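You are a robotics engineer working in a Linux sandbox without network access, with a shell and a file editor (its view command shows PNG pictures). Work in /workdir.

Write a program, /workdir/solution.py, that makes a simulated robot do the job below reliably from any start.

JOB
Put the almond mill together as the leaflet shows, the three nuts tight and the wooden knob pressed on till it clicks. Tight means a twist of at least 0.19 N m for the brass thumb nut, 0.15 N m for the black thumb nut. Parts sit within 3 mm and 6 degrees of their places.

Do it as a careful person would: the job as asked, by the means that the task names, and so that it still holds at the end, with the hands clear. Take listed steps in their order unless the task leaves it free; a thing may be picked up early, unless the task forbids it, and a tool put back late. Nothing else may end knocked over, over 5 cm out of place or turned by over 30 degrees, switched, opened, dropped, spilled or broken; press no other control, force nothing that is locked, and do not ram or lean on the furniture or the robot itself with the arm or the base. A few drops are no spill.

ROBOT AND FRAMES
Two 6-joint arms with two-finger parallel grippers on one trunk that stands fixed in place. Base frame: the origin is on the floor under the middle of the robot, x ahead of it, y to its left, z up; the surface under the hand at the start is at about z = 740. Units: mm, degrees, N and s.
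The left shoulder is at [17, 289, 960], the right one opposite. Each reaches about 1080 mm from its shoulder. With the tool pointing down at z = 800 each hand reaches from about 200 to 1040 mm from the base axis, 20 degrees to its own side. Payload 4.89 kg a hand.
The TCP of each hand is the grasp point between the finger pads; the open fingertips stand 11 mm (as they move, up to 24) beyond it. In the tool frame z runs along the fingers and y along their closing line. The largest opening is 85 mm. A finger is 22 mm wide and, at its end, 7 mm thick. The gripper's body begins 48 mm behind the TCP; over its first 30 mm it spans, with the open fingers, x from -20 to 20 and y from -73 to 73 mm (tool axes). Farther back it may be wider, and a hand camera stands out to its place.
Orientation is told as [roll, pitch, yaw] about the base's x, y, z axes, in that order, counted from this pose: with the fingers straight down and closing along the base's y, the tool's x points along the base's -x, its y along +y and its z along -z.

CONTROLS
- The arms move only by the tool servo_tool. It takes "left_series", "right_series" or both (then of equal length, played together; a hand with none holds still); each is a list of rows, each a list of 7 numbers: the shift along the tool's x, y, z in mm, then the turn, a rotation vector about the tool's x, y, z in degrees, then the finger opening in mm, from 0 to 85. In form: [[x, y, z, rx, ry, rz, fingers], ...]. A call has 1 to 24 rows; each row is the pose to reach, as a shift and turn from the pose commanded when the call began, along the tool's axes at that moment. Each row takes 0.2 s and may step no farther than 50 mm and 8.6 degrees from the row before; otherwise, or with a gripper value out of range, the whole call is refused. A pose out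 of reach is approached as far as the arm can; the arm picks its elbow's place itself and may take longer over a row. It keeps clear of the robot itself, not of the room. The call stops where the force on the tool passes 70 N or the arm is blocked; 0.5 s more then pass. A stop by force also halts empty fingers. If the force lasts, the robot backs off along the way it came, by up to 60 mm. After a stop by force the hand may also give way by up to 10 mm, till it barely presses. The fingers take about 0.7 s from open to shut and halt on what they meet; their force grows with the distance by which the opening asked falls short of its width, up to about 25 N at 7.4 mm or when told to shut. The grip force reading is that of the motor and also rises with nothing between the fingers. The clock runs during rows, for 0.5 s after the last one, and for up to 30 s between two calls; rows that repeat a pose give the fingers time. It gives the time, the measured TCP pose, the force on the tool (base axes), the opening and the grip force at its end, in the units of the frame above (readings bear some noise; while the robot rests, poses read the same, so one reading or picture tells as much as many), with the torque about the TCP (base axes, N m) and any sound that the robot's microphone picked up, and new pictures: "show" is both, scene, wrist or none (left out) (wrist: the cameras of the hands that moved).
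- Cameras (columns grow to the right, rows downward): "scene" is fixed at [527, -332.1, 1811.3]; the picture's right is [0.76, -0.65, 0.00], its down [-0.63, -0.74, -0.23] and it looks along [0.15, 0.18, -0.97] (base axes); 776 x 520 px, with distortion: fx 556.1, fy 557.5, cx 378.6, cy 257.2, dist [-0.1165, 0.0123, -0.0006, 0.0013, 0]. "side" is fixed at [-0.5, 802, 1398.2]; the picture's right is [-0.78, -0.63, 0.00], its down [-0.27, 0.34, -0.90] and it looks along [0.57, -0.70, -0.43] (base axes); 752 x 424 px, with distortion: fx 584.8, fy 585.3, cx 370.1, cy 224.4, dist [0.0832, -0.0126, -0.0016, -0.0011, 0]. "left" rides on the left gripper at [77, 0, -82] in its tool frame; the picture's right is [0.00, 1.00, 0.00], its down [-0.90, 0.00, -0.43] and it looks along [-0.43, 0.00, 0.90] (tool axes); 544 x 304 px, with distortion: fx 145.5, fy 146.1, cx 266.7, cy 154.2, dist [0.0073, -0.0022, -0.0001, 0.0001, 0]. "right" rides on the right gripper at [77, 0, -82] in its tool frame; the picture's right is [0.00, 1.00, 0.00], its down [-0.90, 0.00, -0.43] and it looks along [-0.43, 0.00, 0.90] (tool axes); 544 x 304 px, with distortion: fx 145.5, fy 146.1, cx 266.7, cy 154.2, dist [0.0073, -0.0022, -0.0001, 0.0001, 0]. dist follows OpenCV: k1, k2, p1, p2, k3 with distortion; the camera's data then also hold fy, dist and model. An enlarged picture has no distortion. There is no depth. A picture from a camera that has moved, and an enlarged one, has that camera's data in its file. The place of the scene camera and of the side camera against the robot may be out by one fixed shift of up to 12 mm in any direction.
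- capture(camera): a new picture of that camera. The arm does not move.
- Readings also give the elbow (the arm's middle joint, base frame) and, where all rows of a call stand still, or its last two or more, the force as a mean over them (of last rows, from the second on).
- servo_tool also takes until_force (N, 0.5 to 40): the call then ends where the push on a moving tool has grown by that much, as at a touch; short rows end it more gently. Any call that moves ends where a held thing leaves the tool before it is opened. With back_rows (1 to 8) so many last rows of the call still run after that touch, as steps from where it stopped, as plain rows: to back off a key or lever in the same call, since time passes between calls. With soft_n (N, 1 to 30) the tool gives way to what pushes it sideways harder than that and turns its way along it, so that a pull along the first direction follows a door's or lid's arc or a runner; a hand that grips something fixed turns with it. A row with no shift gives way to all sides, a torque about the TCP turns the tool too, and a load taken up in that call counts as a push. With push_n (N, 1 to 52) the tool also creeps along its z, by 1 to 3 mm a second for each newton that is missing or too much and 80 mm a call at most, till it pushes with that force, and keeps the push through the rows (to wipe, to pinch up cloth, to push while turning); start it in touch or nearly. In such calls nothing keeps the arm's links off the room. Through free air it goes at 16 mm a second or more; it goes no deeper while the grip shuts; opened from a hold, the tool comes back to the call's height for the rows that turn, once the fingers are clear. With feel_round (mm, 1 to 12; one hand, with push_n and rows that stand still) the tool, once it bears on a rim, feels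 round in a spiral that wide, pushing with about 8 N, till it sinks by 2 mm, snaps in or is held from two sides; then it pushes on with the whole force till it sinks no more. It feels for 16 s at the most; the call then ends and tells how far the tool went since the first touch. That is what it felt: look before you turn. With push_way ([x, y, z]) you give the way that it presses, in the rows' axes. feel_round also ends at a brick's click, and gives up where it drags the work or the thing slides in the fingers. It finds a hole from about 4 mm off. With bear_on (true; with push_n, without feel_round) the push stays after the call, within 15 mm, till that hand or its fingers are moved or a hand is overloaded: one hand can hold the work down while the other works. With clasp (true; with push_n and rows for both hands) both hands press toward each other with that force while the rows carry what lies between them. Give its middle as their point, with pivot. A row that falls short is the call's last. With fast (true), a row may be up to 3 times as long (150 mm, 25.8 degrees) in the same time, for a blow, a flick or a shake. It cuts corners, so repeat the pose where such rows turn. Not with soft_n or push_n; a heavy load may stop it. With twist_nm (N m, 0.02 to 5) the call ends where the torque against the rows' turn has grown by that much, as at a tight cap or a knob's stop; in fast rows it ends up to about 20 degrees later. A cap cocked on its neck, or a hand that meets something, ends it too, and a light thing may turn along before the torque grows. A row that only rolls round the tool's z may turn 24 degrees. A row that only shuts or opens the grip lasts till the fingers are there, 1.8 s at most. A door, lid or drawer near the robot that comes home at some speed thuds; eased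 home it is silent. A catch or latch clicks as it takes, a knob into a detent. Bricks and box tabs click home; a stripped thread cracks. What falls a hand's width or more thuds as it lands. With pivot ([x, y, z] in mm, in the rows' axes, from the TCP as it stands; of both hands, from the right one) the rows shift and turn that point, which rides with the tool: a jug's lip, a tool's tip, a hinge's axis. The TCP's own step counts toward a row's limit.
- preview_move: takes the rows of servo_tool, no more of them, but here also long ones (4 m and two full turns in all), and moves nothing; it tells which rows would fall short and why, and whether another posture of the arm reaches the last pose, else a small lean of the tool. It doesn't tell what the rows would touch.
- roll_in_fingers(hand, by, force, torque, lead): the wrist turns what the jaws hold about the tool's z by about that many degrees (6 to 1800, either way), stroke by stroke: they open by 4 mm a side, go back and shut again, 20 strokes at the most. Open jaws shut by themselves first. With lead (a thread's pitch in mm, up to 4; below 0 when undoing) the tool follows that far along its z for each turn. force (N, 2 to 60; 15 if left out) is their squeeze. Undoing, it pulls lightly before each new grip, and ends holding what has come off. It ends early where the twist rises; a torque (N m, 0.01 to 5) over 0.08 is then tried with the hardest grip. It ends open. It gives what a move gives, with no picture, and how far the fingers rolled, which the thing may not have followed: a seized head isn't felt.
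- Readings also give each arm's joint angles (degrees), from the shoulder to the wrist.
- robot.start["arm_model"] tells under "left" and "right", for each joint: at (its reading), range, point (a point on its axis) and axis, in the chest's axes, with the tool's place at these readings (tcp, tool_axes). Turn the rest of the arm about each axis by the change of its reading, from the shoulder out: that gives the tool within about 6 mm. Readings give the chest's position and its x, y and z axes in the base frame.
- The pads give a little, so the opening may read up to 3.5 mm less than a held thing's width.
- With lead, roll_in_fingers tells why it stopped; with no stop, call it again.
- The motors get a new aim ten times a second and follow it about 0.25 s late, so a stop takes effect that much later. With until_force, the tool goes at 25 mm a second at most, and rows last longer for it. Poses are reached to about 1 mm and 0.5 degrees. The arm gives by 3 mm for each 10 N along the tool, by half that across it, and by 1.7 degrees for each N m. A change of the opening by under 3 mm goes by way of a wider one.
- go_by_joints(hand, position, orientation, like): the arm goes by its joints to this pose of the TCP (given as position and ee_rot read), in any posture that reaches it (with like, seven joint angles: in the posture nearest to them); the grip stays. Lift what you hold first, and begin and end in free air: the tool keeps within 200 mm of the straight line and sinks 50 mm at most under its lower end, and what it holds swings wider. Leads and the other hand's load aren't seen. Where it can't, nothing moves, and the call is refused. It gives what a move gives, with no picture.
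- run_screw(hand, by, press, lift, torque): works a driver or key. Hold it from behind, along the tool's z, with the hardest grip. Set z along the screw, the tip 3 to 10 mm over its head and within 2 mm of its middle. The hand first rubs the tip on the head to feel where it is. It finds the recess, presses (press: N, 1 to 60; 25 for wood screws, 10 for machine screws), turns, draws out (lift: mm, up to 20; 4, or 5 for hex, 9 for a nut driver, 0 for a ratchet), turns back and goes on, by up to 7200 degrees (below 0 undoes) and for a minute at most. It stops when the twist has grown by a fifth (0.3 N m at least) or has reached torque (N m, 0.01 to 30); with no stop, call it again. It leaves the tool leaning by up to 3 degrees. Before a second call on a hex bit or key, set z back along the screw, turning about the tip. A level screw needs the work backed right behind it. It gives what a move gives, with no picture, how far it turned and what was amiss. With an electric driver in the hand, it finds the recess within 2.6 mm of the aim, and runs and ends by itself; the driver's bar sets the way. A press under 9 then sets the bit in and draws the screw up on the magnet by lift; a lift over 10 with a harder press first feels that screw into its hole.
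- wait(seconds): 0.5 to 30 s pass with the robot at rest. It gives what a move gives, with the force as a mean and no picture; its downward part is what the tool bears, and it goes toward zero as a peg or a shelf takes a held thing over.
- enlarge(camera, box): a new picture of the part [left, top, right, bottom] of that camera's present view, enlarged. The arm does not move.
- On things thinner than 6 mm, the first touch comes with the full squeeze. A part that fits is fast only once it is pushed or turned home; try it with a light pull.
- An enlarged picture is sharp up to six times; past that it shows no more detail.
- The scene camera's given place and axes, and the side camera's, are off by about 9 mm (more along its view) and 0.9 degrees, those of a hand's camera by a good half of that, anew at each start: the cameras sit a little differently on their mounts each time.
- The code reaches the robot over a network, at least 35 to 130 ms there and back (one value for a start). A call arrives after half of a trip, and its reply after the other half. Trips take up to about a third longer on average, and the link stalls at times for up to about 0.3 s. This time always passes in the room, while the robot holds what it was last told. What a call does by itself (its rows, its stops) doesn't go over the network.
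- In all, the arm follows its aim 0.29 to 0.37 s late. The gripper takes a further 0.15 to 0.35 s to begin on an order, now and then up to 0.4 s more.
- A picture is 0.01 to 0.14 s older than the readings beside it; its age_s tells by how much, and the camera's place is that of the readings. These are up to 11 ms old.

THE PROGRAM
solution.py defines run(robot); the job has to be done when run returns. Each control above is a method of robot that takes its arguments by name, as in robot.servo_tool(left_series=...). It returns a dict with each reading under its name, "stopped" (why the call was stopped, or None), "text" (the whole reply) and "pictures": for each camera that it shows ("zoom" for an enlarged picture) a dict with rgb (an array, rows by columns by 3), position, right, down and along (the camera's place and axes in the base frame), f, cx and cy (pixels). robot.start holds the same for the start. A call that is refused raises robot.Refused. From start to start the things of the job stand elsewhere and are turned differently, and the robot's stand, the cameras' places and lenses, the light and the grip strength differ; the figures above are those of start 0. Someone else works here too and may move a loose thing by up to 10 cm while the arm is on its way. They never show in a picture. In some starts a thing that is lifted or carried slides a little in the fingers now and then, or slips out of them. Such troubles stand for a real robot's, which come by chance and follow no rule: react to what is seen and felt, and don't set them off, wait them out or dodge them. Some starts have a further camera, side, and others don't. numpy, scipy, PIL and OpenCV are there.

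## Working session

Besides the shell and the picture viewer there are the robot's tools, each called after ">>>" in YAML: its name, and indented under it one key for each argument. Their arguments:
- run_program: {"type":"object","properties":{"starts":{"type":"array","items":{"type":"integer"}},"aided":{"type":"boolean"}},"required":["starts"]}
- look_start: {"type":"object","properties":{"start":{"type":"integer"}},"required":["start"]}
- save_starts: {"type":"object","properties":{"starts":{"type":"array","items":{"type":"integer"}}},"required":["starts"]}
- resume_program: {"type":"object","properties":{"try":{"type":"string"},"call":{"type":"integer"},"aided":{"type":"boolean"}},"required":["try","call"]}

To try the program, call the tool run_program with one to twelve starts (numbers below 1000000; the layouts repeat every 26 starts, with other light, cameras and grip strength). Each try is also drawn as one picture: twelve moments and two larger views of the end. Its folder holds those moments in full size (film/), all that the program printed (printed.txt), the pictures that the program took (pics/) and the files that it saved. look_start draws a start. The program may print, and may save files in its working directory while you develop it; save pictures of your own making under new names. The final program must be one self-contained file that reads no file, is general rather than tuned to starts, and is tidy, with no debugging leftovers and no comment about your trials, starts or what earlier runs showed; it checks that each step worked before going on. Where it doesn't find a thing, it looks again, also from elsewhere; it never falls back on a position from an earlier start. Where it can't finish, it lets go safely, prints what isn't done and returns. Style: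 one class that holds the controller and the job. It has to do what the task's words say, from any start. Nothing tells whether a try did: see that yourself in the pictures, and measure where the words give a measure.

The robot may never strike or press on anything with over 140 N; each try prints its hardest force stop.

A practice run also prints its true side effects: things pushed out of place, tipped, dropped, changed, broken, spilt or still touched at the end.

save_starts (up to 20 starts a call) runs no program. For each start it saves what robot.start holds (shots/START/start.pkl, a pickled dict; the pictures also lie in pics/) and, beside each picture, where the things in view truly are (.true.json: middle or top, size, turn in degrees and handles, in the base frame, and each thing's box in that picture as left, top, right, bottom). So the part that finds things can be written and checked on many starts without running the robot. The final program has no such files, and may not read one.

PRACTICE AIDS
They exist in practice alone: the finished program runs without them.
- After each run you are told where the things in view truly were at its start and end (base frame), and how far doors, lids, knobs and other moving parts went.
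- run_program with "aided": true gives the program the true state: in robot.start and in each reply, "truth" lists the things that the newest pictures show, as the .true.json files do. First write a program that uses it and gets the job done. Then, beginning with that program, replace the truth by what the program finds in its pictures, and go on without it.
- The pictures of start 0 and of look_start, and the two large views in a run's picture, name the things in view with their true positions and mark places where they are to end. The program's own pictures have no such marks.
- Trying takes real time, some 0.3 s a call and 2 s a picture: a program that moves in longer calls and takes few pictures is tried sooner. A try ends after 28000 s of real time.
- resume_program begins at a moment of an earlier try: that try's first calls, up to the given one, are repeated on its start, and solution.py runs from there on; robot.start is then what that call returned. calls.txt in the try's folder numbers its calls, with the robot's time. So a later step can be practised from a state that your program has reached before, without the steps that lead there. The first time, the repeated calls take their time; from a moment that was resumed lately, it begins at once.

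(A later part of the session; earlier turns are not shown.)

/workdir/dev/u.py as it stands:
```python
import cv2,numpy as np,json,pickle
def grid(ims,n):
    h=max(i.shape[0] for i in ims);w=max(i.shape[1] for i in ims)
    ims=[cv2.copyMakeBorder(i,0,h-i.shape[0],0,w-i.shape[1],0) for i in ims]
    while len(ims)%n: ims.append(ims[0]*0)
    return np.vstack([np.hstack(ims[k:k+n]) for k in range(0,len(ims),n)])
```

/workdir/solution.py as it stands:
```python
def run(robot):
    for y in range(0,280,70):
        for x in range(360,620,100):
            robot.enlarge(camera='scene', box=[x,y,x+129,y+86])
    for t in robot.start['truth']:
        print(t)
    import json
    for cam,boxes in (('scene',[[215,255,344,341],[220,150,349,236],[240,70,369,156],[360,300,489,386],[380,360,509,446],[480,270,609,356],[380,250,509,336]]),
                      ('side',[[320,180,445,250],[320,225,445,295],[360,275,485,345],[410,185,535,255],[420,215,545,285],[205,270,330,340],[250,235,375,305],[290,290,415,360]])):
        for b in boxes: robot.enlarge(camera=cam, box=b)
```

View /workdir/dev/g1.png

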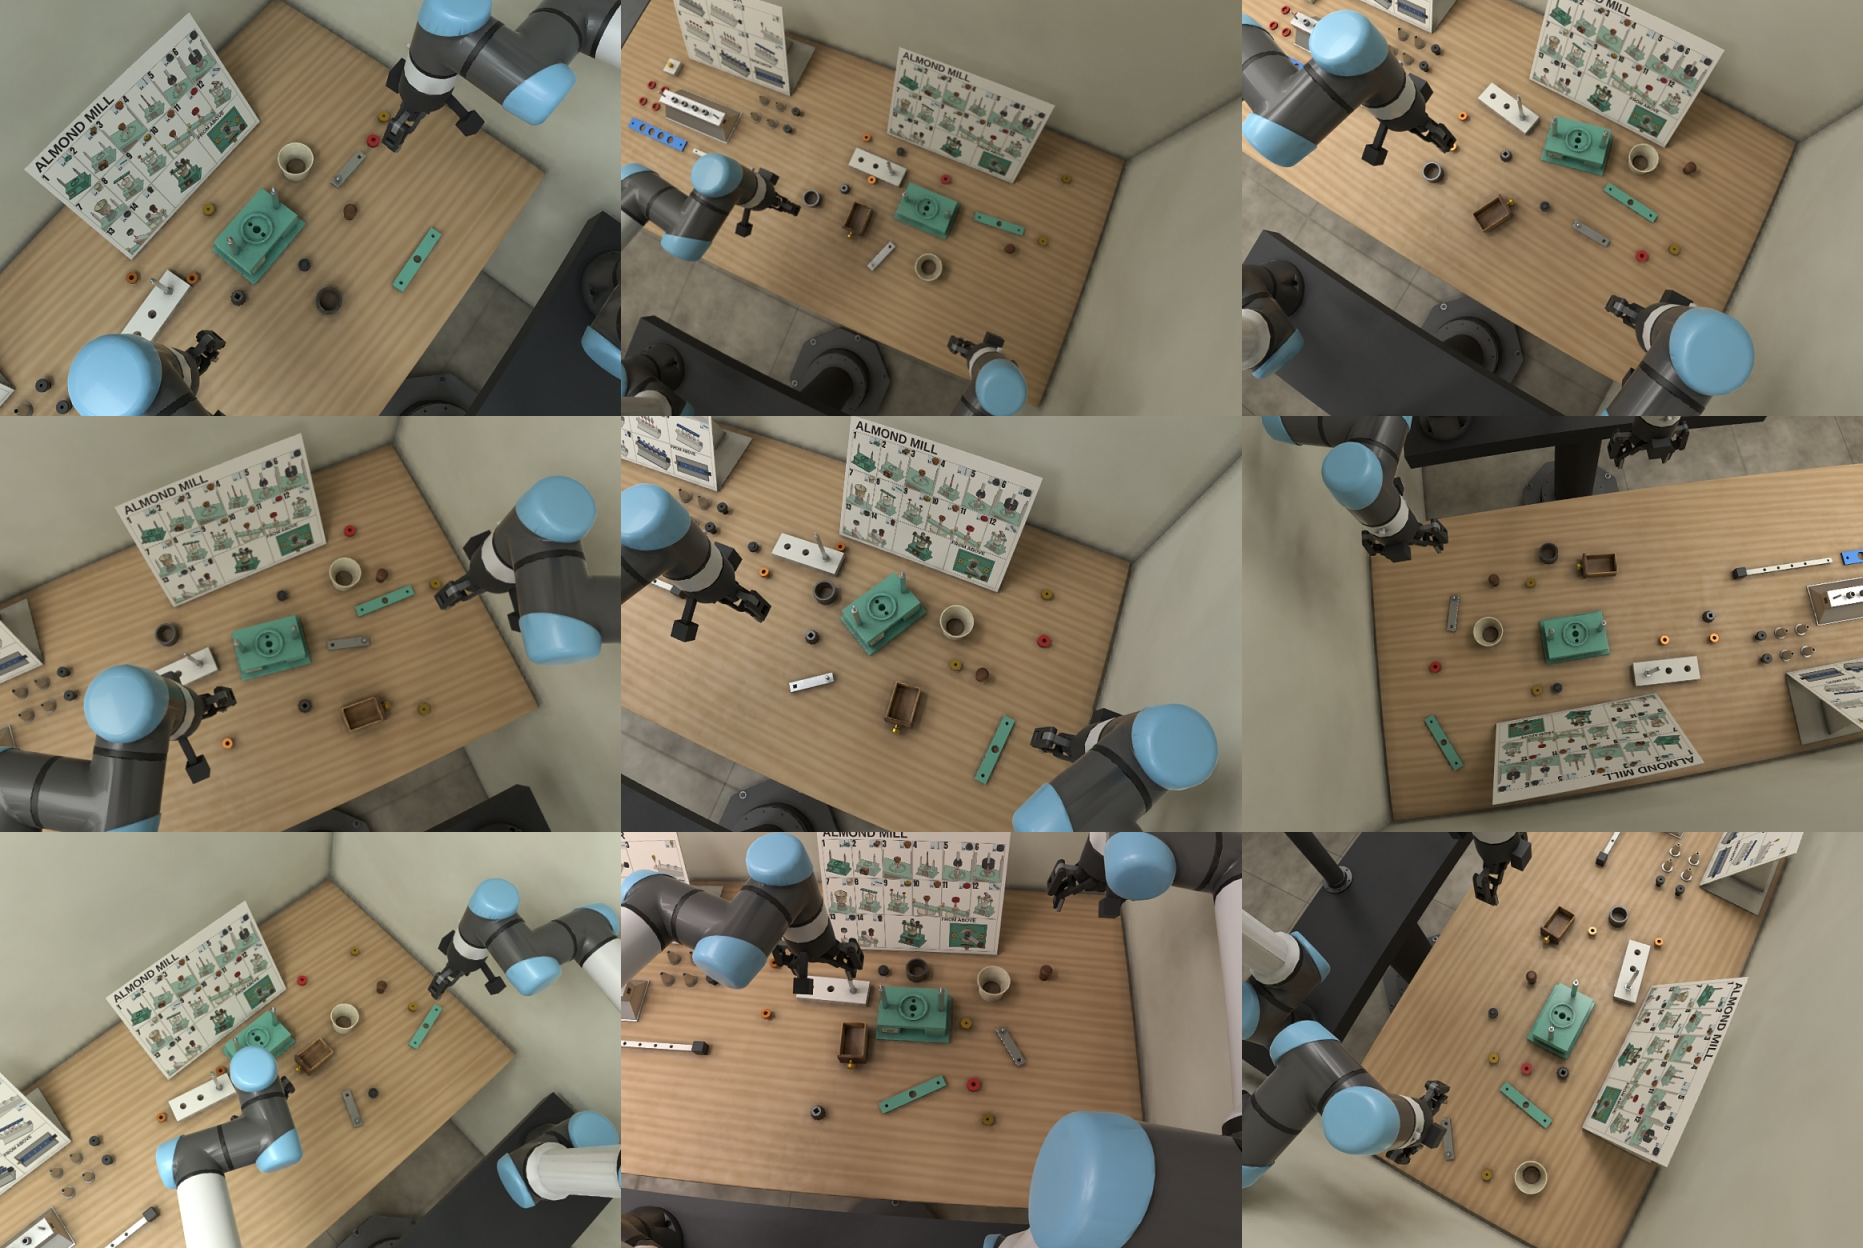

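```bash
cd /workdir; cat > dev/base.py <<'E'
import numpy as np, cv2, pickle, time, os
from scipy.spatial.transform import Rotation as Rot
R0=np.diag([-1.,1,-1])
def rz(a): return Rot.from_euler('z',a,degrees=True).as_matrix()
def ry(a): return Rot.from_euler('y',a,degrees=True).as_matrix()
def rx(a): return Rot.from_euler('x',a,degrees=True).as_matrix()
def ori(yaw=0,tilt=0): return rz(yaw)@ry(-tilt)@R0   # tilt>0: fingers point along heading, camera ...
class B:
    def __init__(s,robot):
        s.r=robot; s.st=dict(robot.start); s.w={h:min(85,s.st.get(h+'_width',85)) for h in('left','right')}; s.log=[]
    def upd(s,r):
        s.st.update(r); return r
    def pose(s,h):
        return np.array(s.st[h+'_position'],float), Rot.from_euler('xyz',s.st[h+'_ee_rot'],degrees=True).as_matrix()@R0
    def rows(s,h,p,R,w,step=45,ang=8):
        p0,Ra=s.pose(h)
        d=Ra.T@(np.array(p,float)-p0); rv=Rot.from_matrix(Ra.T@R).as_rotvec(degrees=True)
        n=int(max(1,np.ceil(np.linalg.norm(d)/step),np.ceil(np.linalg.norm(rv)/ang)))
        return [[*map(float,d*k/n),*map(float,rv*k/n),float(w)] for k in range(1,n+1)]
    def go(s,h,p,R=None,w=None,step=45,ang=8,hold=0,**kw):
        if R is None: R=s.pose(h)[1]
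        if w is not None: s.w[h]=w
        while True:
            rows=s.rows(h,p,R,s.w[h],step,ang)
            last=len(rows)+hold<=24
            r=s.upd(s.r.servo_tool(**{h+'_series':(rows+[rows[-1]]*hold)[:24]},**kw))
            if last or r['stopped']: break
        q,Q=s.pose(h)
        print(h,'go',np.round(p,1),'err',np.round(q-p,1),np.round(Rot.from_matrix(Q@R.T).as_rotvec(degrees=True),2),'F',r[h+'_contact_force'],'w',r[h+'_width'],r['stopped'] or '')
        return r
    def rel(s,h,rows,**kw):
        r=s.upd(s.r.servo_tool(**{h+'_series':[[float(v) for v in x] for x in rows]},**kw)); s.w[h]=rows[-1][6]
        print(h,'rel',r[h+'_position'],r[h+'_ee_rot'],'F',r[h+'_contact_force'],r[h+'_wrist_torque'],'w',r[h+'_width'],r[h+'_grasp_force'],r['stopped'] or '',s.extra(r))
        return r
    def extra(s,r):
        return [l for l in r['text'].split('\n') if not l.startswith(('left_','right_','clock','chest'))]
    def grip(s,h,w): return s.rel(h,[[0,0,0,0,0,0,w]])
    def shot(s,h,box=None,tag=''):
        r=s.r.enlarge(camera=h,box=[float(b) for b in box]) if box is not None else s.r.capture(camera=h)
        pic=list(r['pictures'].values())[0]
        s.log.append(dict(pic=pic,cam=h,tag=tag,poses={k:s.pose(k) for k in('left','right')},w={k:s.st[k+'_width'] for k in('left','right')},truth=r.get('truth')))
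        return pic
    def zoom(s,h,pt,z,tag=''):
        c=s.r.start['pictures'][h]
        p,R=s.pose(h)
        pos=p+R@np.array([77,0,-82]); A=np.array([[0,1,0],[-.903,0,-.4296],[-.4296,0,.903]])@R.T
        v=A@(np.array(pt)-pos); u=145.5*v[:2]/v[2]+[266.7,154.2]
        hw=np.array([272,152])/z
        u=np.clip(u,hw,[544,304]-hw)
        return s.shot(h,[*(u-hw),*(u+hw)],tag)
    def save(s): pickle.dump(s.log,open('log.pkl','wb'))
E
cat > dev/e1.py <<'E'
def run(robot):
    s=B(robot)
    print(os.getcwd(), os.path.exists('/workdir/dev/base.py'), os.listdir('.'))
    t=time.time()
    r=s.go('left',[600,150,1000],ori(0)); print(r['text'])
    s.rel('left',[[0,0,0,0,0,0,85]])
    s.rel('left',[[0.3,0,0,0,0,0,85]])
    s.rel('left',[[0.3,0,0,0,0,0,85]])
    s.rel('left',[[-0.3,0,0,0,0,0,85]])
    s.rel('left',[[-0.3,0,0,0,0,0,85]])
    s.rel('left',[[0,0,0,0,0,0,85]]*4)
    print(time.time()-t)
    print(robot.preview_move(left_series=[[-600,0,0,0,0,0,85]]))
    # right hand looks at the left one
    s.go('left',[560,80,950],ori(90))
    s.go('right',[560,-130,1000],ori(90,60))
    s.shot('right')
    for w in (85,60,40,24,10,0):
        s.grip('left',w)
        s.zoom('right',[560,80,1000],2.2,'g%d'%w)
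    s.go('left',[560,80,950],ori(0),w=40)
    s.zoom('right',[560,80,1030],1.6,'side')
    s.zoom('right',[560,80,1000],3,'side')
    s.zoom('right',[480,80,1030],4,'cam')
    s.go('left',[560,80,950],ori(-90),w=40)
    s.zoom('right',[560,80,1030],1.6,'front')
    s.shot('left'); s.zoom('left',[560,80,940],3)
    print(time.time()-t)
    s.save()
E
cat dev/base.py dev/e1.py > solution.py
```

```text
(no output)
```

>>> run_program:
  starts: [0]

```text
start 0: the program ran to its end; ended at 27 s after 31 calls; force stops 0; side effects: none; picture: runs/004_start0/film.png
truly, at the start (base frame, mm): mill body middle [743.0, -94.0, 821.0], turned -24.0 degrees; flour drawer middle [464.0, -58.0, 760.0], turned 51.0 degrees; bronze bush middle [797.0, 253.0, 748.0], turned 73.0 degrees; mill spindle middle [729.0, 118.0, 816.0], turned -83.0 degrees; grinding cone middle [613.0, 177.0, 751.0], turned -108.0 degrees; grinding ring middle [577.0, 51.0, 755.0], turned 11.0 degrees; mill hopper middle [715.0, -263.0, 766.0], turned 157.0 degrees; mill bridge middle [871.0, -442.0, 744.0], turned -18.0 degrees; bronze bush middle [863.0, 212.0, 748.0], turned 158.0 degrees; red collar middle [616.0, -473.0, 746.0], turned -64.0 degrees; mill crank middle [591.0, -291.0, 752.0], turned -138.0 degrees; brass thumb nut middle [663.0, -571.0, 747.0], turned 122.0 degrees; brass thumb nut middle [572.0, -65.0, 747.0], turned 179.0 degrees; black thumb nut middle [540.0, -379.0, 749.0], turned -25.0 degrees; wooden knob middle [677.0, -424.0, 759.0], turned 151.0 degrees; parts block middle [723.0, 167.0, 750.0], turned -83.0 degrees
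truly, at the end (base frame, mm): mill body middle [743.0, -94.0, 821.0], turned -24.0 degrees; flour drawer middle [464.0, -58.0, 760.0], turned 51.0 degrees; bronze bush middle [797.0, 253.0, 748.0], turned 73.0 degrees; mill spindle middle [729.0, 118.0, 816.0], turned -83.0 degrees; grinding cone middle [613.0, 177.0, 751.0], turned -108.0 degrees; grinding ring middle [577.0, 51.0, 755.0], turned 11.0 degrees; mill hopper middle [715.0, -263.0, 766.0], turned 157.0 degrees; mill bridge middle [871.0, -442.0, 744.0], turned -18.0 degrees; bronze bush middle [863.0, 212.0, 748.0], turned 158.0 degrees; red collar middle [616.0, -473.0, 746.0], turned -64.0 degrees; mill crank middle [591.0, -291.0, 752.0], turned -138.0 degrees; brass thumb nut middle [663.0, -571.0, 747.0], turned 122.0 degrees; brass thumb nut middle [572.0, -65.0, 747.0], turned 179.0 degrees; black thumb nut middle [540.0, -379.0, 749.0], turned -25.0 degrees; wooden knob middle [677.0, -424.0, 759.0], turned 151.0 degrees; parts block middle [723.0, 167.0, 750.0], turned -83.0 degrees
ft joints allow a turn about the tool's z of: [180.0, -160.0]"]
left rel [598.8, 149.6, 1000.2] [0.0, 0.0, 0.0] F [0.6, -0.2, -0.3] [0.03, 0.0, 0.02] w 85.2 0.1  ["left joints allow a turn about the tool's z of: [180.0, -160.0]"]
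left rel [598.9, 149.6, 1000.1] [0.0, 0.0, 0.0] F [0.2, -0.3, 0.6] [0.04, 0.01, 0.01] w 85.2 0.1  ["left joints allow a turn about the tool's z of: [180.0, -160.0]"]
left rel [598.9, 149.7, 1000.1] [0.0, 0.0, 0.0] F [0.3, 0.9, -0.3] [0.02, -0.02, -0.02] w 85.2 0.0  ["left joints allow a turn about the tool's z of: [180.0, -160.0]"]
left rel [598.9, 149.7, 1000.1] [0.0, 0.0, 0.0] F [0.4, 1.0, 1.0] [0.0, 0.0, 0.01] w 85.2 0.0  ["left joints allow a turn about the tool's z of: [180.0, -160.0]"]
15.411083936691284
{'stopped': None, 'text': 'left hand would fall short: row 1 (row 1: joint 3 at its end (1 is at the shoulder); short by 305.0 mm and 0.0 degrees; no clear posture reaches the last pose from here)', 'left hand would fall short': 'row 1 (row 1: joint 3 at its end (1 is at the shoulder); short by 305.0 mm and 0.0 degrees; no clear posture reaches the last pose from here)', 'pictures': {}}
left go [560  80 950] err [1.8 0.2 0.1] [ 0.  -0.3  0.1] F [0.1, 0.0, -0.3] w 85.2 
right go [ 560 -130 1000] err [ 0.  -0.3  1. ] [-0.3  0.  -0.1] F [-0.4, -0.6, 0.2] w 84.9 
left rel [561.6, 80.1, 950.2] [-0.3, 0.0, 90.0] F [-0.6, 0.1, -0.1] [-0.01, 0.02, 0.04] w 85.2 0.1  ["left joints allow a turn about the tool's z of: [280.0, -60.0]"]
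left rel [561.6, 80.1, 950.2] [-0.3, 0.0, 90.0] F [0.0, 0.7, -0.2] [0.03, 0.03, 0.01] w 60.4 0.0  ["left joints allow a turn about the tool's z of: [280.0, -60.0]"]
left rel [561.6, 80.1, 950.2] [-0.3, 0.0, 90.0] F [-0.4, 0.9, 0.1] [0.0, -0.01, -0.01] w 40.6 0.1  ["left joints allow a turn about the tool's z of: [280.0, -60.0]"]
left rel [561.6, 80.1, 950.2] [-0.3, 0.0, 90.0] F [-0.1, 0.6, 0.4] [-0.03, 0.04, -0.03] w 24.2 0.0  ["left joints allow a turn about the tool's z of: [280.0, -60.0]"]
left rel [561.6, 80.1, 950.2] [-0.3, 0.0, 90.0] F [1.0, -0.3, -0.5] [-0.02, 0.0, 0.01] w 10.4 0.1  ["left joints allow a turn about the tool's z of: [280.0, -60.0]"]
left rel [561.6, 80.1, 950.2] [-0.3, 0.0, 90.0] F [-1.2, -0.2, 0.0] [-0.03, 0.02, -0.01] w 0.1 18.7  ["left joints allow a turn about the tool's z of: [280.0, -60.0]"]
left go [560  80 950] err [-0.3 -0.4  0.2] [0.  0.2 0. ] F [-0.3, -0.1, -0.2] w 39.8 
left go [560  80 950] err [-0.5  0.7 -0.5] [0.1 0.1 0.1] F [0.5, -0.1, -0.7] w 39.8 
77.85837030410767
```

```bash
cd /workdir; head -32 runs/004_start0/printed.txt | cut -c1-220; ls runs/004_start0 runs/004_start0/pics | tr '\n' ' '; cd dev; python3 - <<'E'
from u import *
L=pickle.load(open('../runs/004_start0/log.pkl','rb'))
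cv2.imwrite('a.png',grid([l['pic']['rgb'][...,::-1] for l in L[1:]],3))
print([(l['tag'],l['pic']['rgb'].shape,l['pic']['f']) for l in L])
E
```

```text
/workdir/runs/004_start0 True ['.link', 'solution.py', 'printed.txt', 'pics']
left go [ 600  150 1000] err [-0.2 -0.9 -0.7] [-0.2 -0.1  0.1] F [0.2, 0.6, 0.1] w 85.2 
clock: 1.1
left_position: [599.8, 149.1, 999.3]
left_ee_rot: [-0.2, -0.1, 0.1]
left_contact_force: [0.2, 0.6, 0.1]
left_wrist_torque: [-0.02, 0.0, 0.0]
left_width: 85.2
left_grasp_force: 0.0
left_joint angles: [13.7, 16.0, 0.0, 93.0, 109.1, 89.8, 13.8]
left_elbow: [172.0, 385.6, 1369.0]
right_position: [504.5, -429.8, 1074.9]
right_ee_rot: [0.0, 0.0, 0.1]
right_contact_force: [0.3, 0.3, 0.2]
right_wrist_torque: [0.01, 0.01, 0.0]
right_width: 84.9
right_grasp_force: 0.0
right_joint angles: [-18.8, -8.5, 0.0, 107.8, 99.3, 90.0, -18.9]
right_elbow: [3.4, -390.4, 1379.6]
left joints allow a turn about the tool's z of: [180.0, -160.0]
chest position: [-0.2, 0.0, 960.1]
chest axes: [[1.0, 0.0, 0.0], [0.0, 1.0, 0.0001], [0.0, -0.0001, 1.0]]
left rel [599.8, 149.0, 999.3] [0.0, 0.0, 0.0] F [-0.7, -0.3, 0.2] [0.0, 0.03, -0.02] w 85.2 0.1  ["left joints allow a turn about the tool's z of: [180.0, -160.0]"]
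left rel [599.8, 149.0, 999.3] [0.0, 0.0, 0.0] F [-0.4, 0.8, 0.5] [0.02, 0.02, -0.03] w 85.2 0.1  ["left joints allow a turn about the tool's z of: [180.0, -160.0]"]
left rel [598.8, 149.6, 1000.2] [0.0, 0.0, 0.0] F [0.6, -0.2, -0.3] [0.03, 0.0, 0.02] w 85.2 0.1  ["left joints allow a turn about the tool's z of: [180.0, -160.0]"]
left rel [598.9, 149.6, 1000.1] [0.0, 0.0, 0.0] F [0.2, -0.3, 0.6] [0.04, 0.01, 0.01] w 85.2 0.1  ["left joints allow a turn about the tool's z of: [180.0, -160.0]"]
left rel [598.9, 149.7, 1000.1] [0.0, 0.0, 0.0] F [0.3, 0.9, -0.3] [0.02, -0.02, -0.02] w 85.2 0.0  ["left joints allow a turn about the tool's z of: [180.0, -160.0]"]
left rel [598.9, 149.7, 1000.1] [0.0, 0.0, 0.0] F [0.4, 1.0, 1.0] [0.0, 0.0, 0.01] w 85.2 0.0  ["left joints allow a turn about the tool's z of: [180.0, -160.0]"]
15.411083936691284
{'stopped': None, 'text': 'left hand would fall short: row 1 (row 1: joint 3 at its end (1 is at the shoulder); short by 305.0 mm and 0.0 degrees; no clear posture reaches the last pose from here)', 'left hand would fall
left go [560  80 950] err [1.8 0.2 0.1] [ 0.  -0.3  0.1] F [0.1, 0.0, -0.3] w 85.2 
right go [ 560 -130 1000] err [ 0.  -0.3  1. ] [-0.3  0.  -0.1] F [-0.4, -0.6, 0.2] w 84.9 
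runs/004_start0: calls.txt film film.png log.pkl pics printed.txt solution.py  runs/004_start0/pics: 000_left.json 000_left.png 000_right.json 000_right.png 000_scene.json 000_scene.png 000_side.json 000_side.png 013_right.json 013_right.png 015_zoom.json 015_zoom.png 017_zoom.json 017_zoom.png 019_zoom.json 019_zoom.png 021_zoom.json 021_zoom.png 024_zoom.json 024_zoom.png 026_zoom.json 026_zoom.png 029_zoom.json 029_zoom.png 030_zoom.json 030_zoom.png 031_zoom.json 031_zoom.png 033_zoom.json 033_zoom.png 034_left.json 034_left.png 035_zoom.json 035_zoom.png [('', (304, 544, 3), 145.5), ('g85', (307, 544, 3), 321.5), ('g60', (307, 544, 3), 321.5), ('g40', (307, 544, 3), 321.5), ('g24', (307, 544, 3), 321.5), ('g10', (307, 544, 3), 321.5), ('g0', (307, 544, 3), 321.5), ('side', (307, 544, 3), 234.1), ('side', (307, 544, 3), 437.8), ('cam', (307, 544, 3), 583.6), ('front', (307, 544, 3), 234.1), ('', (304, 544, 3), 145.5), ('', (307, 544, 3), 437.8)]
```

View /workdir/dev/a.png

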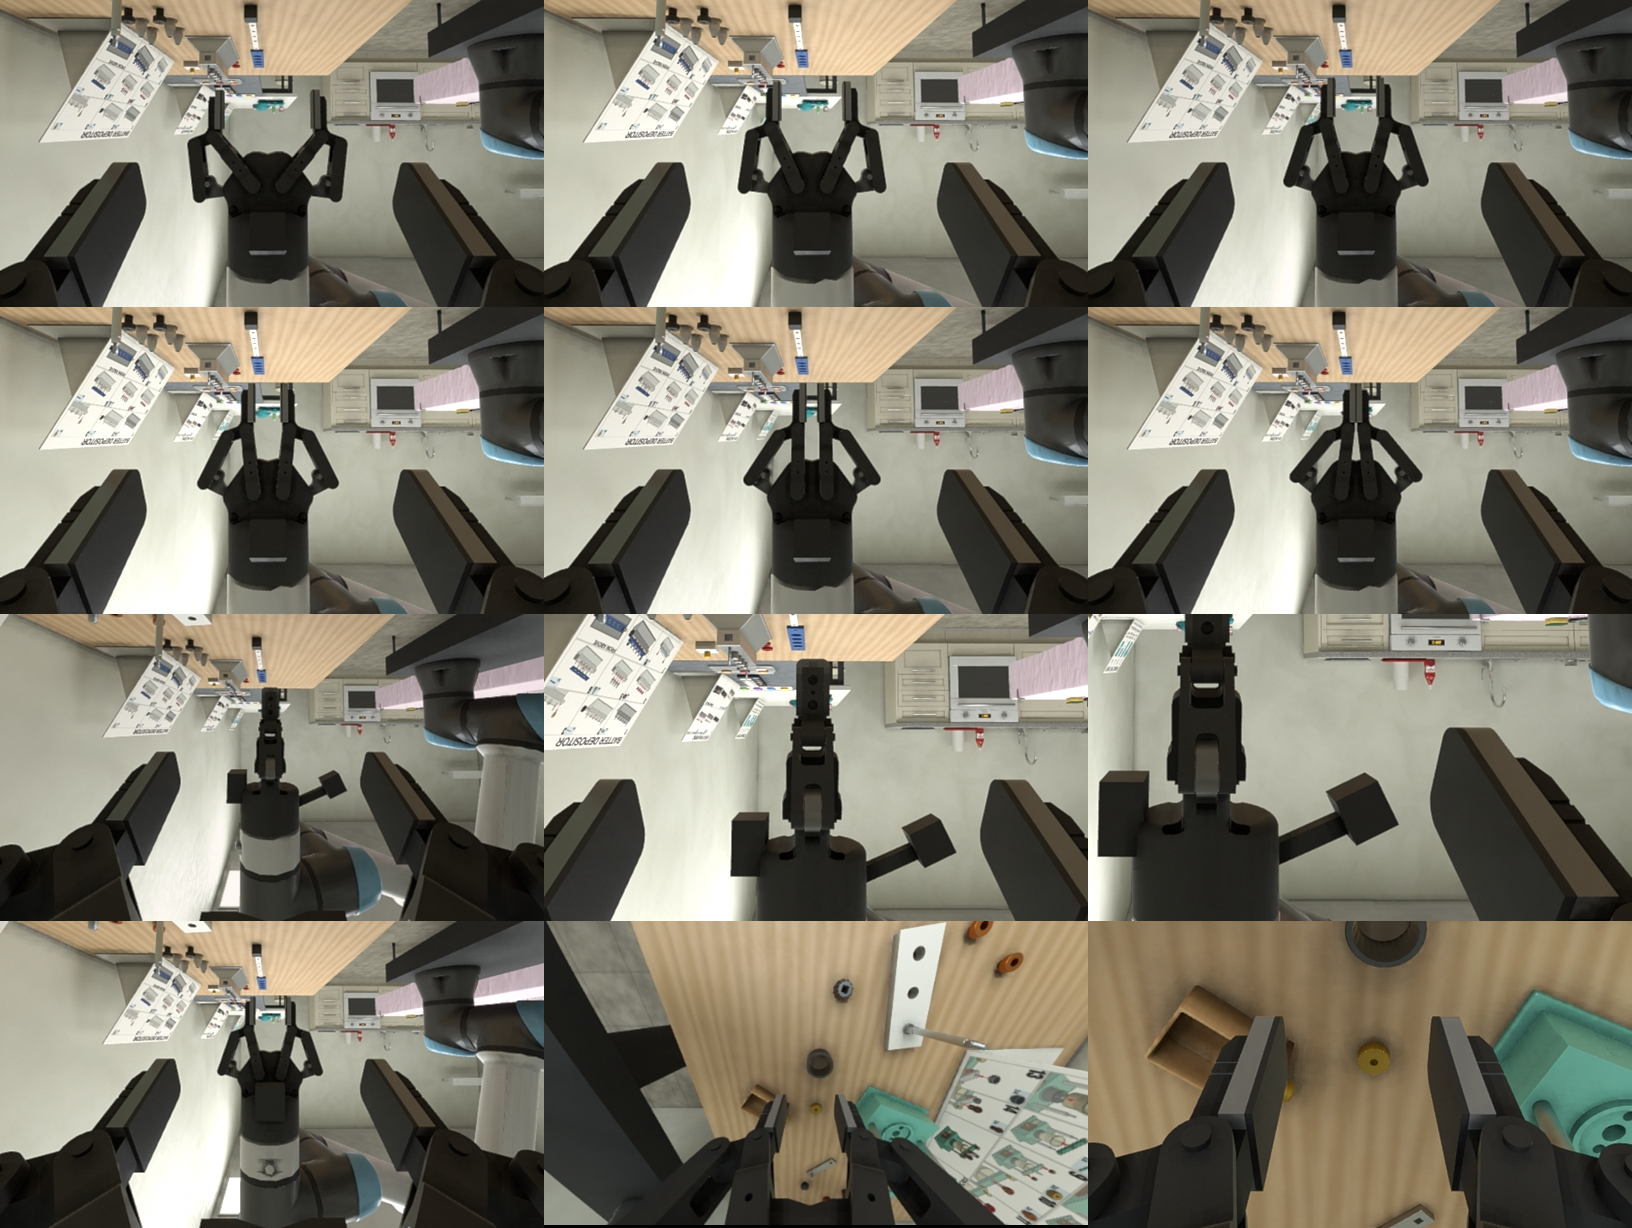

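```bash
cd /workdir/dev; cat >> u.py <<'E'
def proj(pic,P):
    A=np.array([pic['right'],pic['down'],pic['along']],float)
    v=(np.asarray(P,float)-pic['position'])@A.T
    x=v[...,0]/v[...,2];y=v[...,1]/v[...,2]
    if 'dist' in pic:
        k1,k2,p1,p2,k3=pic['dist'];r2=x*x+y*y;d=1+k1*r2+k2*r2*r2
        x,y=x*d+2*p1*x*y+p2*(r2+2*x*x),y*d+p1*(r2+2*y*y)+2*p2*x*y
    return np.stack([x*pic['f']+pic['cx'],y*pic.get('fy',pic['f'])+pic['cy']],-1)
def plane(pic,o,a,b,ra,rb,sc=4,step=10,gamma=1,lines=True):
    "picture resampled on plane o+u*a+v*b, v upward"
    us=np.arange(ra[0],ra[1],1/sc);vs=np.arange(rb[1],rb[0],-1/sc)
    P=np.array(o)+us[None,:,None]*np.array(a)+vs[:,None,None]*np.array(b)
    m=proj(pic,P).astype(np.float32)
    im=cv2.remap(np.ascontiguousarray(pic['rgb'][...,::-1]),m[...,0],m[...,1],cv2.INTER_CUBIC)
    im=(255*(im/255.)**gamma).astype(np.uint8)
    if lines:
        ov=im.copy()
        for u in range(int(np.ceil(ra[0]/step))*step,int(ra[1]),step):
            x=int(round((u-ra[0])*sc));cv2.line(ov,(x,0),(x,im.shape[0]),(255,255,0),1)
        for v in range(int(np.ceil(rb[0]/step))*step,int(rb[1]),step):
            y=int(round((rb[1]-v)*sc));cv2.line(ov,(0,y),(im.shape[1],y),(255,255,0),1)
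        im=cv2.addWeighted(im,.7,ov,.3,0)
        for u in range(int(np.ceil(ra[0]/step))*step,int(ra[1]),step*2): cv2.putText(im,str(u),(int((u-ra[0])*sc)-6,10),0,.35,(0,0,255))
        for v in range(int(np.ceil(rb[0]/step))*step,int(rb[1]),step*2): cv2.putText(im,str(v),(0,int((rb[1]-v)*sc)+4),0,.35,(0,0,255))
    return im
E
python3 - <<'E'
from u import *
L=pickle.load(open('../runs/004_start0/log.pkl','rb'))
ims=[]
for i,ax in((1,1),(4,1),(7,0),(8,0)):
    l=L[i];p,R=l['poses']['left']
    ims.append(plane(l['pic'],p,R[:,ax],R[:,2],(-80,110) if ax==0 else (-80,80),(-250 if i==7 else -170,40),sc=3,gamma=.6))
cv2.imwrite('a.png',np.hstack([cv2.copyMakeBorder(i,0,870-i.shape[0],0,0,0) for i in ims]))
E
```

```text
(no output)
```

View /workdir/dev/a.png

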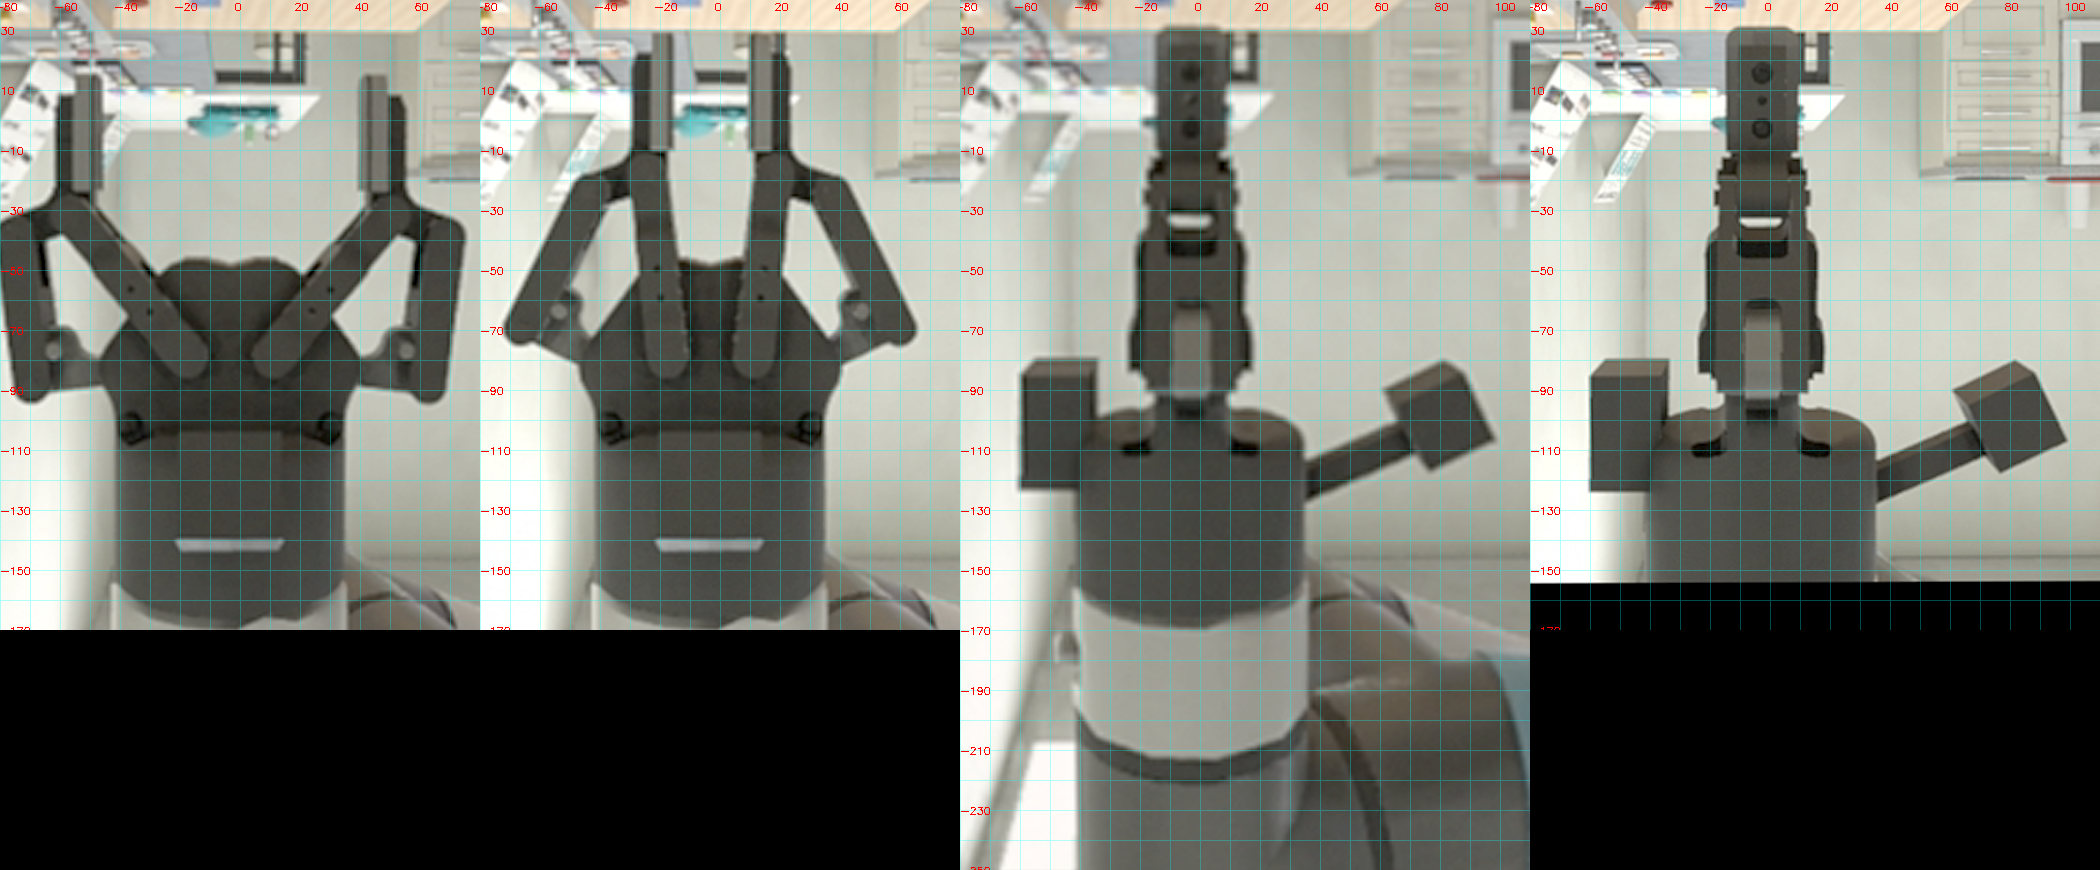

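```bash
cd /workdir; cat > dev/e2.py <<'E'
def run(robot):
    s=B(robot)
    t=time.time()
    a=s.rows('left',[270,290,1060],ori(0),85); b=s.rows('right',[270,-290,1060],ori(0),85)
    n=max(len(a),len(b)); a+=[a[-1]]*(n-len(a)); b+=[b[-1]]*(n-len(b))
    s.upd(robot.servo_tool(left_series=a,right_series=b))
    s.shot('scene')
    w,h=776/2.8,520/2.8
    for y in np.linspace(0,520-h,3):
        for x in np.linspace(0,776-w,3):
            s.shot('scene',[x,y,x+w,y+h])
    s.save()
    print(t%10000,time.time()-t,s.st['right_elbow'])
E
cat dev/base.py dev/e2.py > solution.py
```

```text
(no output)
```

>>> run_program:
  starts: [0,7,16,17,10,5]
  aided: true

```text
start 0: the program ran to its end; ended at 3 s after 11 calls; force stops 0; side effects: none; picture: runs/005_start0/film.png
truly, at the start (base frame, mm): mill body middle [743.0, -94.0, 821.0], turned -24.0 degrees; flour drawer middle [464.0, -58.0, 760.0], turned 51.0 degrees; bronze bush middle [797.0, 253.0, 748.0], turned 73.0 degrees; mill spindle middle [729.0, 118.0, 816.0], turned -83.0 degrees; grinding cone middle [613.0, 177.0, 751.0], turned -108.0 degrees; grinding ring middle [577.0, 51.0, 755.0], turned 11.0 degrees; mill hopper middle [715.0, -263.0, 766.0], turned 157.0 degrees; mill bridge middle [871.0, -442.0, 744.0], turned -18.0 degrees; bronze bush middle [863.0, 212.0, 748.0], turned 158.0 degrees; red collar middle [616.0, -473.0, 746.0], turned -64.0 degrees; mill crank middle [591.0, -291.0, 752.0], turned -138.0 degrees; brass thumb nut middle [663.0, -571.0, 747.0], turned 122.0 degrees; brass thumb nut middle [572.0, -65.0, 747.0], turned 179.0 degrees; black thumb nut middle [540.0, -379.0, 749.0], turned -25.0 degrees; wooden knob middle [677.0, -424.0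, 759.0], turned 151.0 degrees; parts block middle [723.0, 167.0, 750.0], turned -83.0 degrees
truly, at the end (base frame, mm): mill body middle [743.0, -94.0, 821.0], turned -24.0 degrees; flour drawer middle [464.0, -58.0, 760.0], turned 51.0 degrees; bronze bush middle [797.0, 253.0, 748.0], turned 73.0 degrees; mill spindle middle [729.0, 118.0, 816.0], turned -83.0 degrees; grinding cone middle [613.0, 177.0, 751.0], turned -108.0 degrees; grinding ring middle [577.0, 51.0, 755.0], turned 11.0 degrees; mill hopper middle [715.0, -263.0, 766.0], turned 157.0 degrees; mill bridge middle [871.0, -442.0, 744.0], turned -18.0 degrees; bronze bush middle [863.0, 212.0, 748.0], turned 158.0 degrees; red collar middle [616.0, -473.0, 746.0], turned -64.0 degrees; mill crank middle [591.0, -291.0, 752.0], turned -138.0 degrees; brass thumb nut middle [663.0, -571.0, 747.0], turned 122.0 degrees; brass thumb nut middle [572.0, -65.0, 747.0], turned 179.0 degrees; black thumb nut middle [540.0, -379.0, 749.0], turned -25.0 degrees; wooden knob middle [677.0, -424.0, 759.0], turned 151.0 degrees
2303.919026851654 12.974051713943481 [-226.2, -407.9, 1276.7]

start 7: the program ran to its end; ended at 3 s after 11 calls; force stops 0; side effects: none; picture: runs/005_start7/film.png
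truly, at the start (base frame, mm): mill body middle [755.0, -120.0, 821.0], turned -90.0 degrees; flour drawer middle [620.0, 32.0, 760.0], turned 147.0 degrees; bronze bush middle [787.0, 28.0, 748.0], turned -12.0 degrees; mill spindle middle [856.0, 55.0, 816.0], turned -87.0 degrees; grinding cone middle [849.0, 261.0, 751.0], turned 175.0 degrees; grinding ring middle [750.0, 108.0, 755.0], turned 128.0 degrees; mill hopper middle [845.0, -304.0, 766.0], turned -36.0 degrees; mill bridge middle [617.0, -240.0, 744.0], turned -88.0 degrees; bronze bush middle [847.0, -125.0, 748.0], turned -32.0 degrees; red collar middle [622.0, -437.0, 746.0], turned -139.0 degrees; mill crank middle [724.0, -517.0, 752.0], turned 4.0 degrees; brass thumb nut middle [680.0, -253.0, 747.0], turned -84.0 degrees; brass thumb nut middle [735.0, -360.0, 747.0], turned -48.0 degrees; black thumb nut middle [736.0, 258.0, 749.0], turned 60.0 degrees; wooden knob middle [544.0, -185.0, 759.0], turned 82.0 degrees
truly, at the end (base frame, mm): mill body middle [755.0, -120.0, 821.0], turned -90.0 degrees; flour drawer middle [620.0, 32.0, 760.0], turned 147.0 degrees; bronze bush middle [787.0, 28.0, 748.0], turned -12.0 degrees; mill spindle middle [856.0, 55.0, 816.0], turned -87.0 degrees; grinding cone middle [849.0, 261.0, 751.0], turned 175.0 degrees; grinding ring middle [750.0, 108.0, 755.0], turned 128.0 degrees; mill hopper middle [845.0, -304.0, 766.0], turned -36.0 degrees; mill bridge middle [617.0, -240.0, 744.0], turned -88.0 degrees; bronze bush middle [847.0, -125.0, 748.0], turned -32.0 degrees; red collar middle [622.0, -437.0, 746.0], turned -139.0 degrees; mill crank middle [724.0, -517.0, 752.0], turned 4.0 degrees; brass thumb nut middle [680.0, -253.0, 747.0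], turned -84.0 degrees; brass thumb nut middle [735.0, -360.0, 747.0], turned -48.0 degrees; black thumb nut middle [736.0, 258.0, 749.0], turned 60.0 degrees; wooden knob middle [544.0, -185.0, 759.0], turned 82.0 degrees
2261.7169902324677 15.177320718765259 [-225.0, -401.7, 1274.9]

start 16: the program ran to its end; ended at 3 s after 11 calls; force stops 0; side effects: none; picture: runs/005_start16/film.png
truly, at the start (base frame, mm): mill body middle [778.0, -56.0, 821.0], turned 92.0 degrees; flour drawer middle [654.0, -139.0, 760.0], turned -179.0 degrees; bronze bush middle [784.0, 70.0, 748.0], turned 104.0 degrees; mill spindle middle [745.0, 102.0, 816.0], turned -102.0 degrees; grinding cone middle [637.0, 10.0, 751.0], turned -14.0 degrees; grinding ring middle [546.0, 127.0, 755.0], turned -78.0 degrees; mill hopper middle [679.0, -279.0, 766.0], turned 111.0 degrees; mill bridge middle [523.0, -452.0, 744.0], turned -74.0 degrees; bronze bush middle [780.0, 267.0, 748.0], turned -65.0 degrees; red collar middle [858.0, -278.0, 746.0], turned -116.0 degrees; mill crank middle [482.0, -134.0, 752.0], turned 158.0 degrees; brass thumb nut middle [832.0, -461.0, 747.0], turned 112.0 degrees; brass thumb nut middle [589.0, -464.0, 747.0], turned 167.0 degrees; black thumb nut middle [475.0, -203.0, 749.0], turned 145.0 degrees; wooden knob middle [690.0, -434.0, 759.0], turned -51.0 degrees; parts block middle [755.0, 150.0, 750.0], turned -102.0 degrees
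truly, at the end (base frame, mm): mill body middle [778.0, -56.0, 821.0], turned 92.0 degrees; flour drawer middle [654.0, -139.0, 760.0], turned -179.0 degrees; bronze bush middle [784.0, 70.0, 748.0], turned 104.0 degrees; mill spindle middle [745.0, 102.0, 816.0], turned -102.0 degrees; grinding cone middle [637.0, 10.0, 751.0], turned -14.0 degrees; grinding ring middle [546.0, 127.0, 755.0], turned -78.0 degrees; mill hopper middle [679.0, -279.0, 766.0], turned 111.0 degrees; mill bridge middle [523.0, -452.0, 744.0], turned -74.0 degrees; bronze bush middle [780.0, 267.0, 748.0], turned -65.0 degrees; red collar middle [858.0, -278.0, 746.0], turned -116.0 degrees; mill crank middle [482.0, -134.0, 752.0], turned 158.0 degrees; brass thumb nut middle [832.0, -461.0, 747.0], turned 112.0 degrees; brass thumb nut middle [589.0, -464.0, 747.0], turned 167.0 degrees; black thumb nut middle [475.0, -203.0, 749.0], turned 145.0 degrees; wooden knob middle [690.0, -434.0, 759.0], turned -51.0 degrees
2265.447641134262 14.829987525939941 [-222.1, -406.4, 1278.7]

start 17: the program ran to its end; ended at 4 s after 11 calls; force stops 0; side effects: none; picture: runs/005_start17/film.png
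truly, at the start (base frame, mm): mill body middle [605.0, -70.0, 821.0], turned -90.0 degrees; flour drawer middle [519.0, 62.0, 760.0], turned -88.0 degrees; bronze bush middle [591.0, 282.0, 748.0], turned -9.0 degrees; mill spindle middle [658.0, 79.0, 816.0], turned -93.0 degrees; grinding cone middle [366.0, 124.0, 751.0], turned -50.0 degrees; grinding ring middle [724.0, -68.0, 755.0], turned 59.0 degrees; mill hopper middle [687.0, -249.0, 766.0], turned 1.0 degrees; mill bridge middle [420.0, -80.0, 744.0], turned -62.0 degrees; bronze bush middle [729.0, 287.0, 748.0], turned -93.0 degrees; red collar middle [449.0, -212.0, 746.0], turned 82.0 degrees; mill crank middle [546.0, -294.0, 752.0], turned 30.0 degrees; brass thumb nut middle [374.0, -244.0, 747.0], turned 74.0 degrees; brass thumb nut middle [593.0, -191.0, 747.0], turned -74.0 degrees; black thumb nut middle [722.0, 14.0, 749.0], turned -179.0 degrees; wooden knob middle [733.0, -377.0, 759.0], turned -42.0 degrees; parts block middle [661.0, 128.0, 750.0], turned -93.0 degrees
truly, at the end (base frame, mm): mill body middle [605.0, -70.0, 821.0], turned -90.0 degrees; flour drawer middle [519.0, 62.0, 760.0], turned -88.0 degrees; bronze bush middle [591.0, 282.0, 748.0], turned -9.0 degrees; mill spindle middle [658.0, 79.0, 816.0], turned -93.0 degrees; grinding cone middle [366.0, 124.0, 751.0], turned -50.0 degrees; grinding ring middle [724.0, -68.0, 755.0], turned 59.0 degrees; mill hopper middle [687.0, -249.0, 766.0], turned 1.0 degrees; mill bridge middle [420.0, -80.0, 744.0], turned -62.0 degrees; bronze bush middle [729.0, 287.0, 748.0], turned -93.0 degrees; red collar middle [449.0, -212.0, 746.0], turned 82.0 degrees; mill crank middle [546.0, -294.0, 752.0], turned 30.0 degrees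; brass thumb nut middle [374.0, -244.0, 747.0], turned 74.0 degrees; brass thumb nut middle [593.0, -191.0, 747.0], turned -74.0 degrees; black thumb nut middle [722.0, 14.0, 749.0], turned -179.0 degrees; wooden knob middle [733.0, -377.0, 759.0], turned -42.0 degrees
2304.6117696762085 14.24376916885376 [-225.7, -409.4, 1276.1]

start 10: the program ran to its end; ended at 4 s after 11 calls; force stops 0; side effects: none; picture: runs/005_start10/film.png
truly, at the start (base frame, mm): mill body middle [705.0, -70.0, 821.0], turned -90.0 degrees; flour drawer middle [643.0, 295.0, 760.0], turned 113.0 degrees; bronze bush middle [851.0, 166.0, 748.0], turned -172.0 degrees; mill spindle middle [769.0, 137.0, 816.0], turned -84.0 degrees; grinding cone middle [654.0, 55.0, 751.0], turned 101.0 degrees; grinding ring middle [506.0, -53.0, 755.0], turned -97.0 degrees; mill hopper middle [744.0, -241.0, 766.0], turned 146.0 degrees; mill bridge middle [416.0, -238.0, 744.0], turned 92.0 degrees; bronze bush middle [752.0, 86.0, 748.0], turned -54.0 degrees; red collar middle [650.0, -402.0, 746.0], turned 86.0 degrees; mill crank middle [651.0, -312.0, 752.0], turned 88.0 degrees; brass thumb nut middle [666.0, -465.0, 747.0], turned 27.0 degrees; brass thumb nut middle [828.0, -46.0, 747.0], turned -152.0 degrees; black thumb nut middle [591.0, -81.0, 749.0], turned -104.0 degrees; wooden knob middle [585.0, -228.0, 759.0], turned -86.0 degrees; parts block middle [764.0, 187.0, 750.0], turned -84.0 degrees
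truly, at the end (base frame, mm): mill body middle [705.0, -70.0, 821.0], turned -90.0 degrees; flour drawer middle [643.0, 295.0, 760.0], turned 113.0 degrees; bronze bush middle [851.0, 166.0, 748.0], turned -172.0 degrees; mill spindle middle [769.0, 137.0, 816.0], turned -84.0 degrees; grinding cone middle [654.0, 55.0, 751.0], turned 101.0 degrees; grinding ring middle [506.0, -53.0, 755.0], turned -97.0 degrees; mill hopper middle [744.0, -241.0, 766.0], turned 146.0 degrees; mill bridge middle [416.0, -238.0, 744.0], turned 92.0 degrees; bronze bush middle [752.0, 86.0, 748.0], turned -54.0 degrees; red collar middle [650.0, -402.0, 746.0], turned 86.0 degrees; mill crank middle [651.0, -312.0, 752.0], turned 88.0 degrees; brass thumb nut middle [666.0, -465.0, 747.0], turned 27.0 degrees; brass thumb nut middle [828.0, -46.0, 747.0], turned -152.0 degrees; black thumb nut middle [591.0, -81.0, 749.0], turned -104.0 degrees; wooden knob middle [585.0, -228.0, 759.0], turned -86.0 degrees
2266.936475753784 16.177706241607666 [-224.2, -407.2, 1280.4]

start 5: the program ran to its end; ended at 4 s after 11 calls; force stops 0; side effects: none; picture: runs/005_start5/film.png
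truly, at the start (base frame, mm): mill body middle [764.0, -206.0, 821.0], turned -92.0 degrees; flour drawer middle [605.0, -173.0, 760.0], turned 91.0 degrees; bronze bush middle [944.0, 125.0, 748.0], turned -21.0 degrees; mill spindle middle [921.0, 55.0, 816.0], turned -70.0 degrees; grinding cone middle [708.0, 175.0, 751.0], turned 174.0 degrees; grinding ring middle [797.0, -8.0, 755.0], turned -88.0 degrees; mill hopper middle [730.0, -532.0, 766.0], turned -43.0 degrees; mill bridge middle [946.0, -472.0, 744.0], turned -88.0 degrees; bronze bush middle [699.0, -82.0, 748.0], turned 116.0 degrees; red collar middle [928.0, -122.0, 746.0], turned 115.0 degrees; mill crank middle [603.0, -60.0, 752.0], turned -170.0 degrees; brass thumb nut middle [726.0, -341.0, 747.0], turned 133.0 degrees; brass thumb nut middle [669.0, -351.0, 747.0], turned -137.0 degrees; black thumb nut middle [717.0, 4.0, 749.0], turned 157.0 degrees; wooden knob middle [912.0, -335.0, 759.0], turned 142.0 degrees; parts block middle [904.0, 102.0, 750.0], turned -70.0 degrees
truly, at the end (base frame, mm): mill body middle [764.0, -206.0, 821.0], turned -92.0 degrees; flour drawer middle [605.0, -173.0, 760.0], turned 91.0 degrees; bronze bush middle [944.0, 125.0, 748.0], turned -21.0 degrees; mill spindle middle [921.0, 55.0, 816.0], turned -70.0 degrees; grinding cone middle [708.0, 175.0, 751.0], turned 174.0 degrees; grinding ring middle [797.0, -8.0, 755.0], turned -88.0 degrees; mill hopper middle [730.0, -532.0, 766.0], turned -43.0 degrees; mill bridge middle [946.0, -472.0, 744.0], turned -88.0 degrees; bronze bush middle [699.0, -82.0, 748.0], turned 116.0 degrees; red collar middle [928.0, -122.0, 746.0], turned 115.0 degrees; mill crank middle [603.0, -60.0, 752.0],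 turned -170.0 degrees; brass thumb nut middle [726.0, -341.0, 747.0], turned 133.0 degrees; brass thumb nut middle [669.0, -351.0, 747.0], turned -137.0 degrees; black thumb nut middle [717.0, 4.0, 749.0], turned 157.0 degrees; wooden knob middle [912.0, -335.0, 759.0], turned 142.0 degrees
2261.7163450717926 14.889915227890015 [-224.9, -409.6, 1275.5]
```

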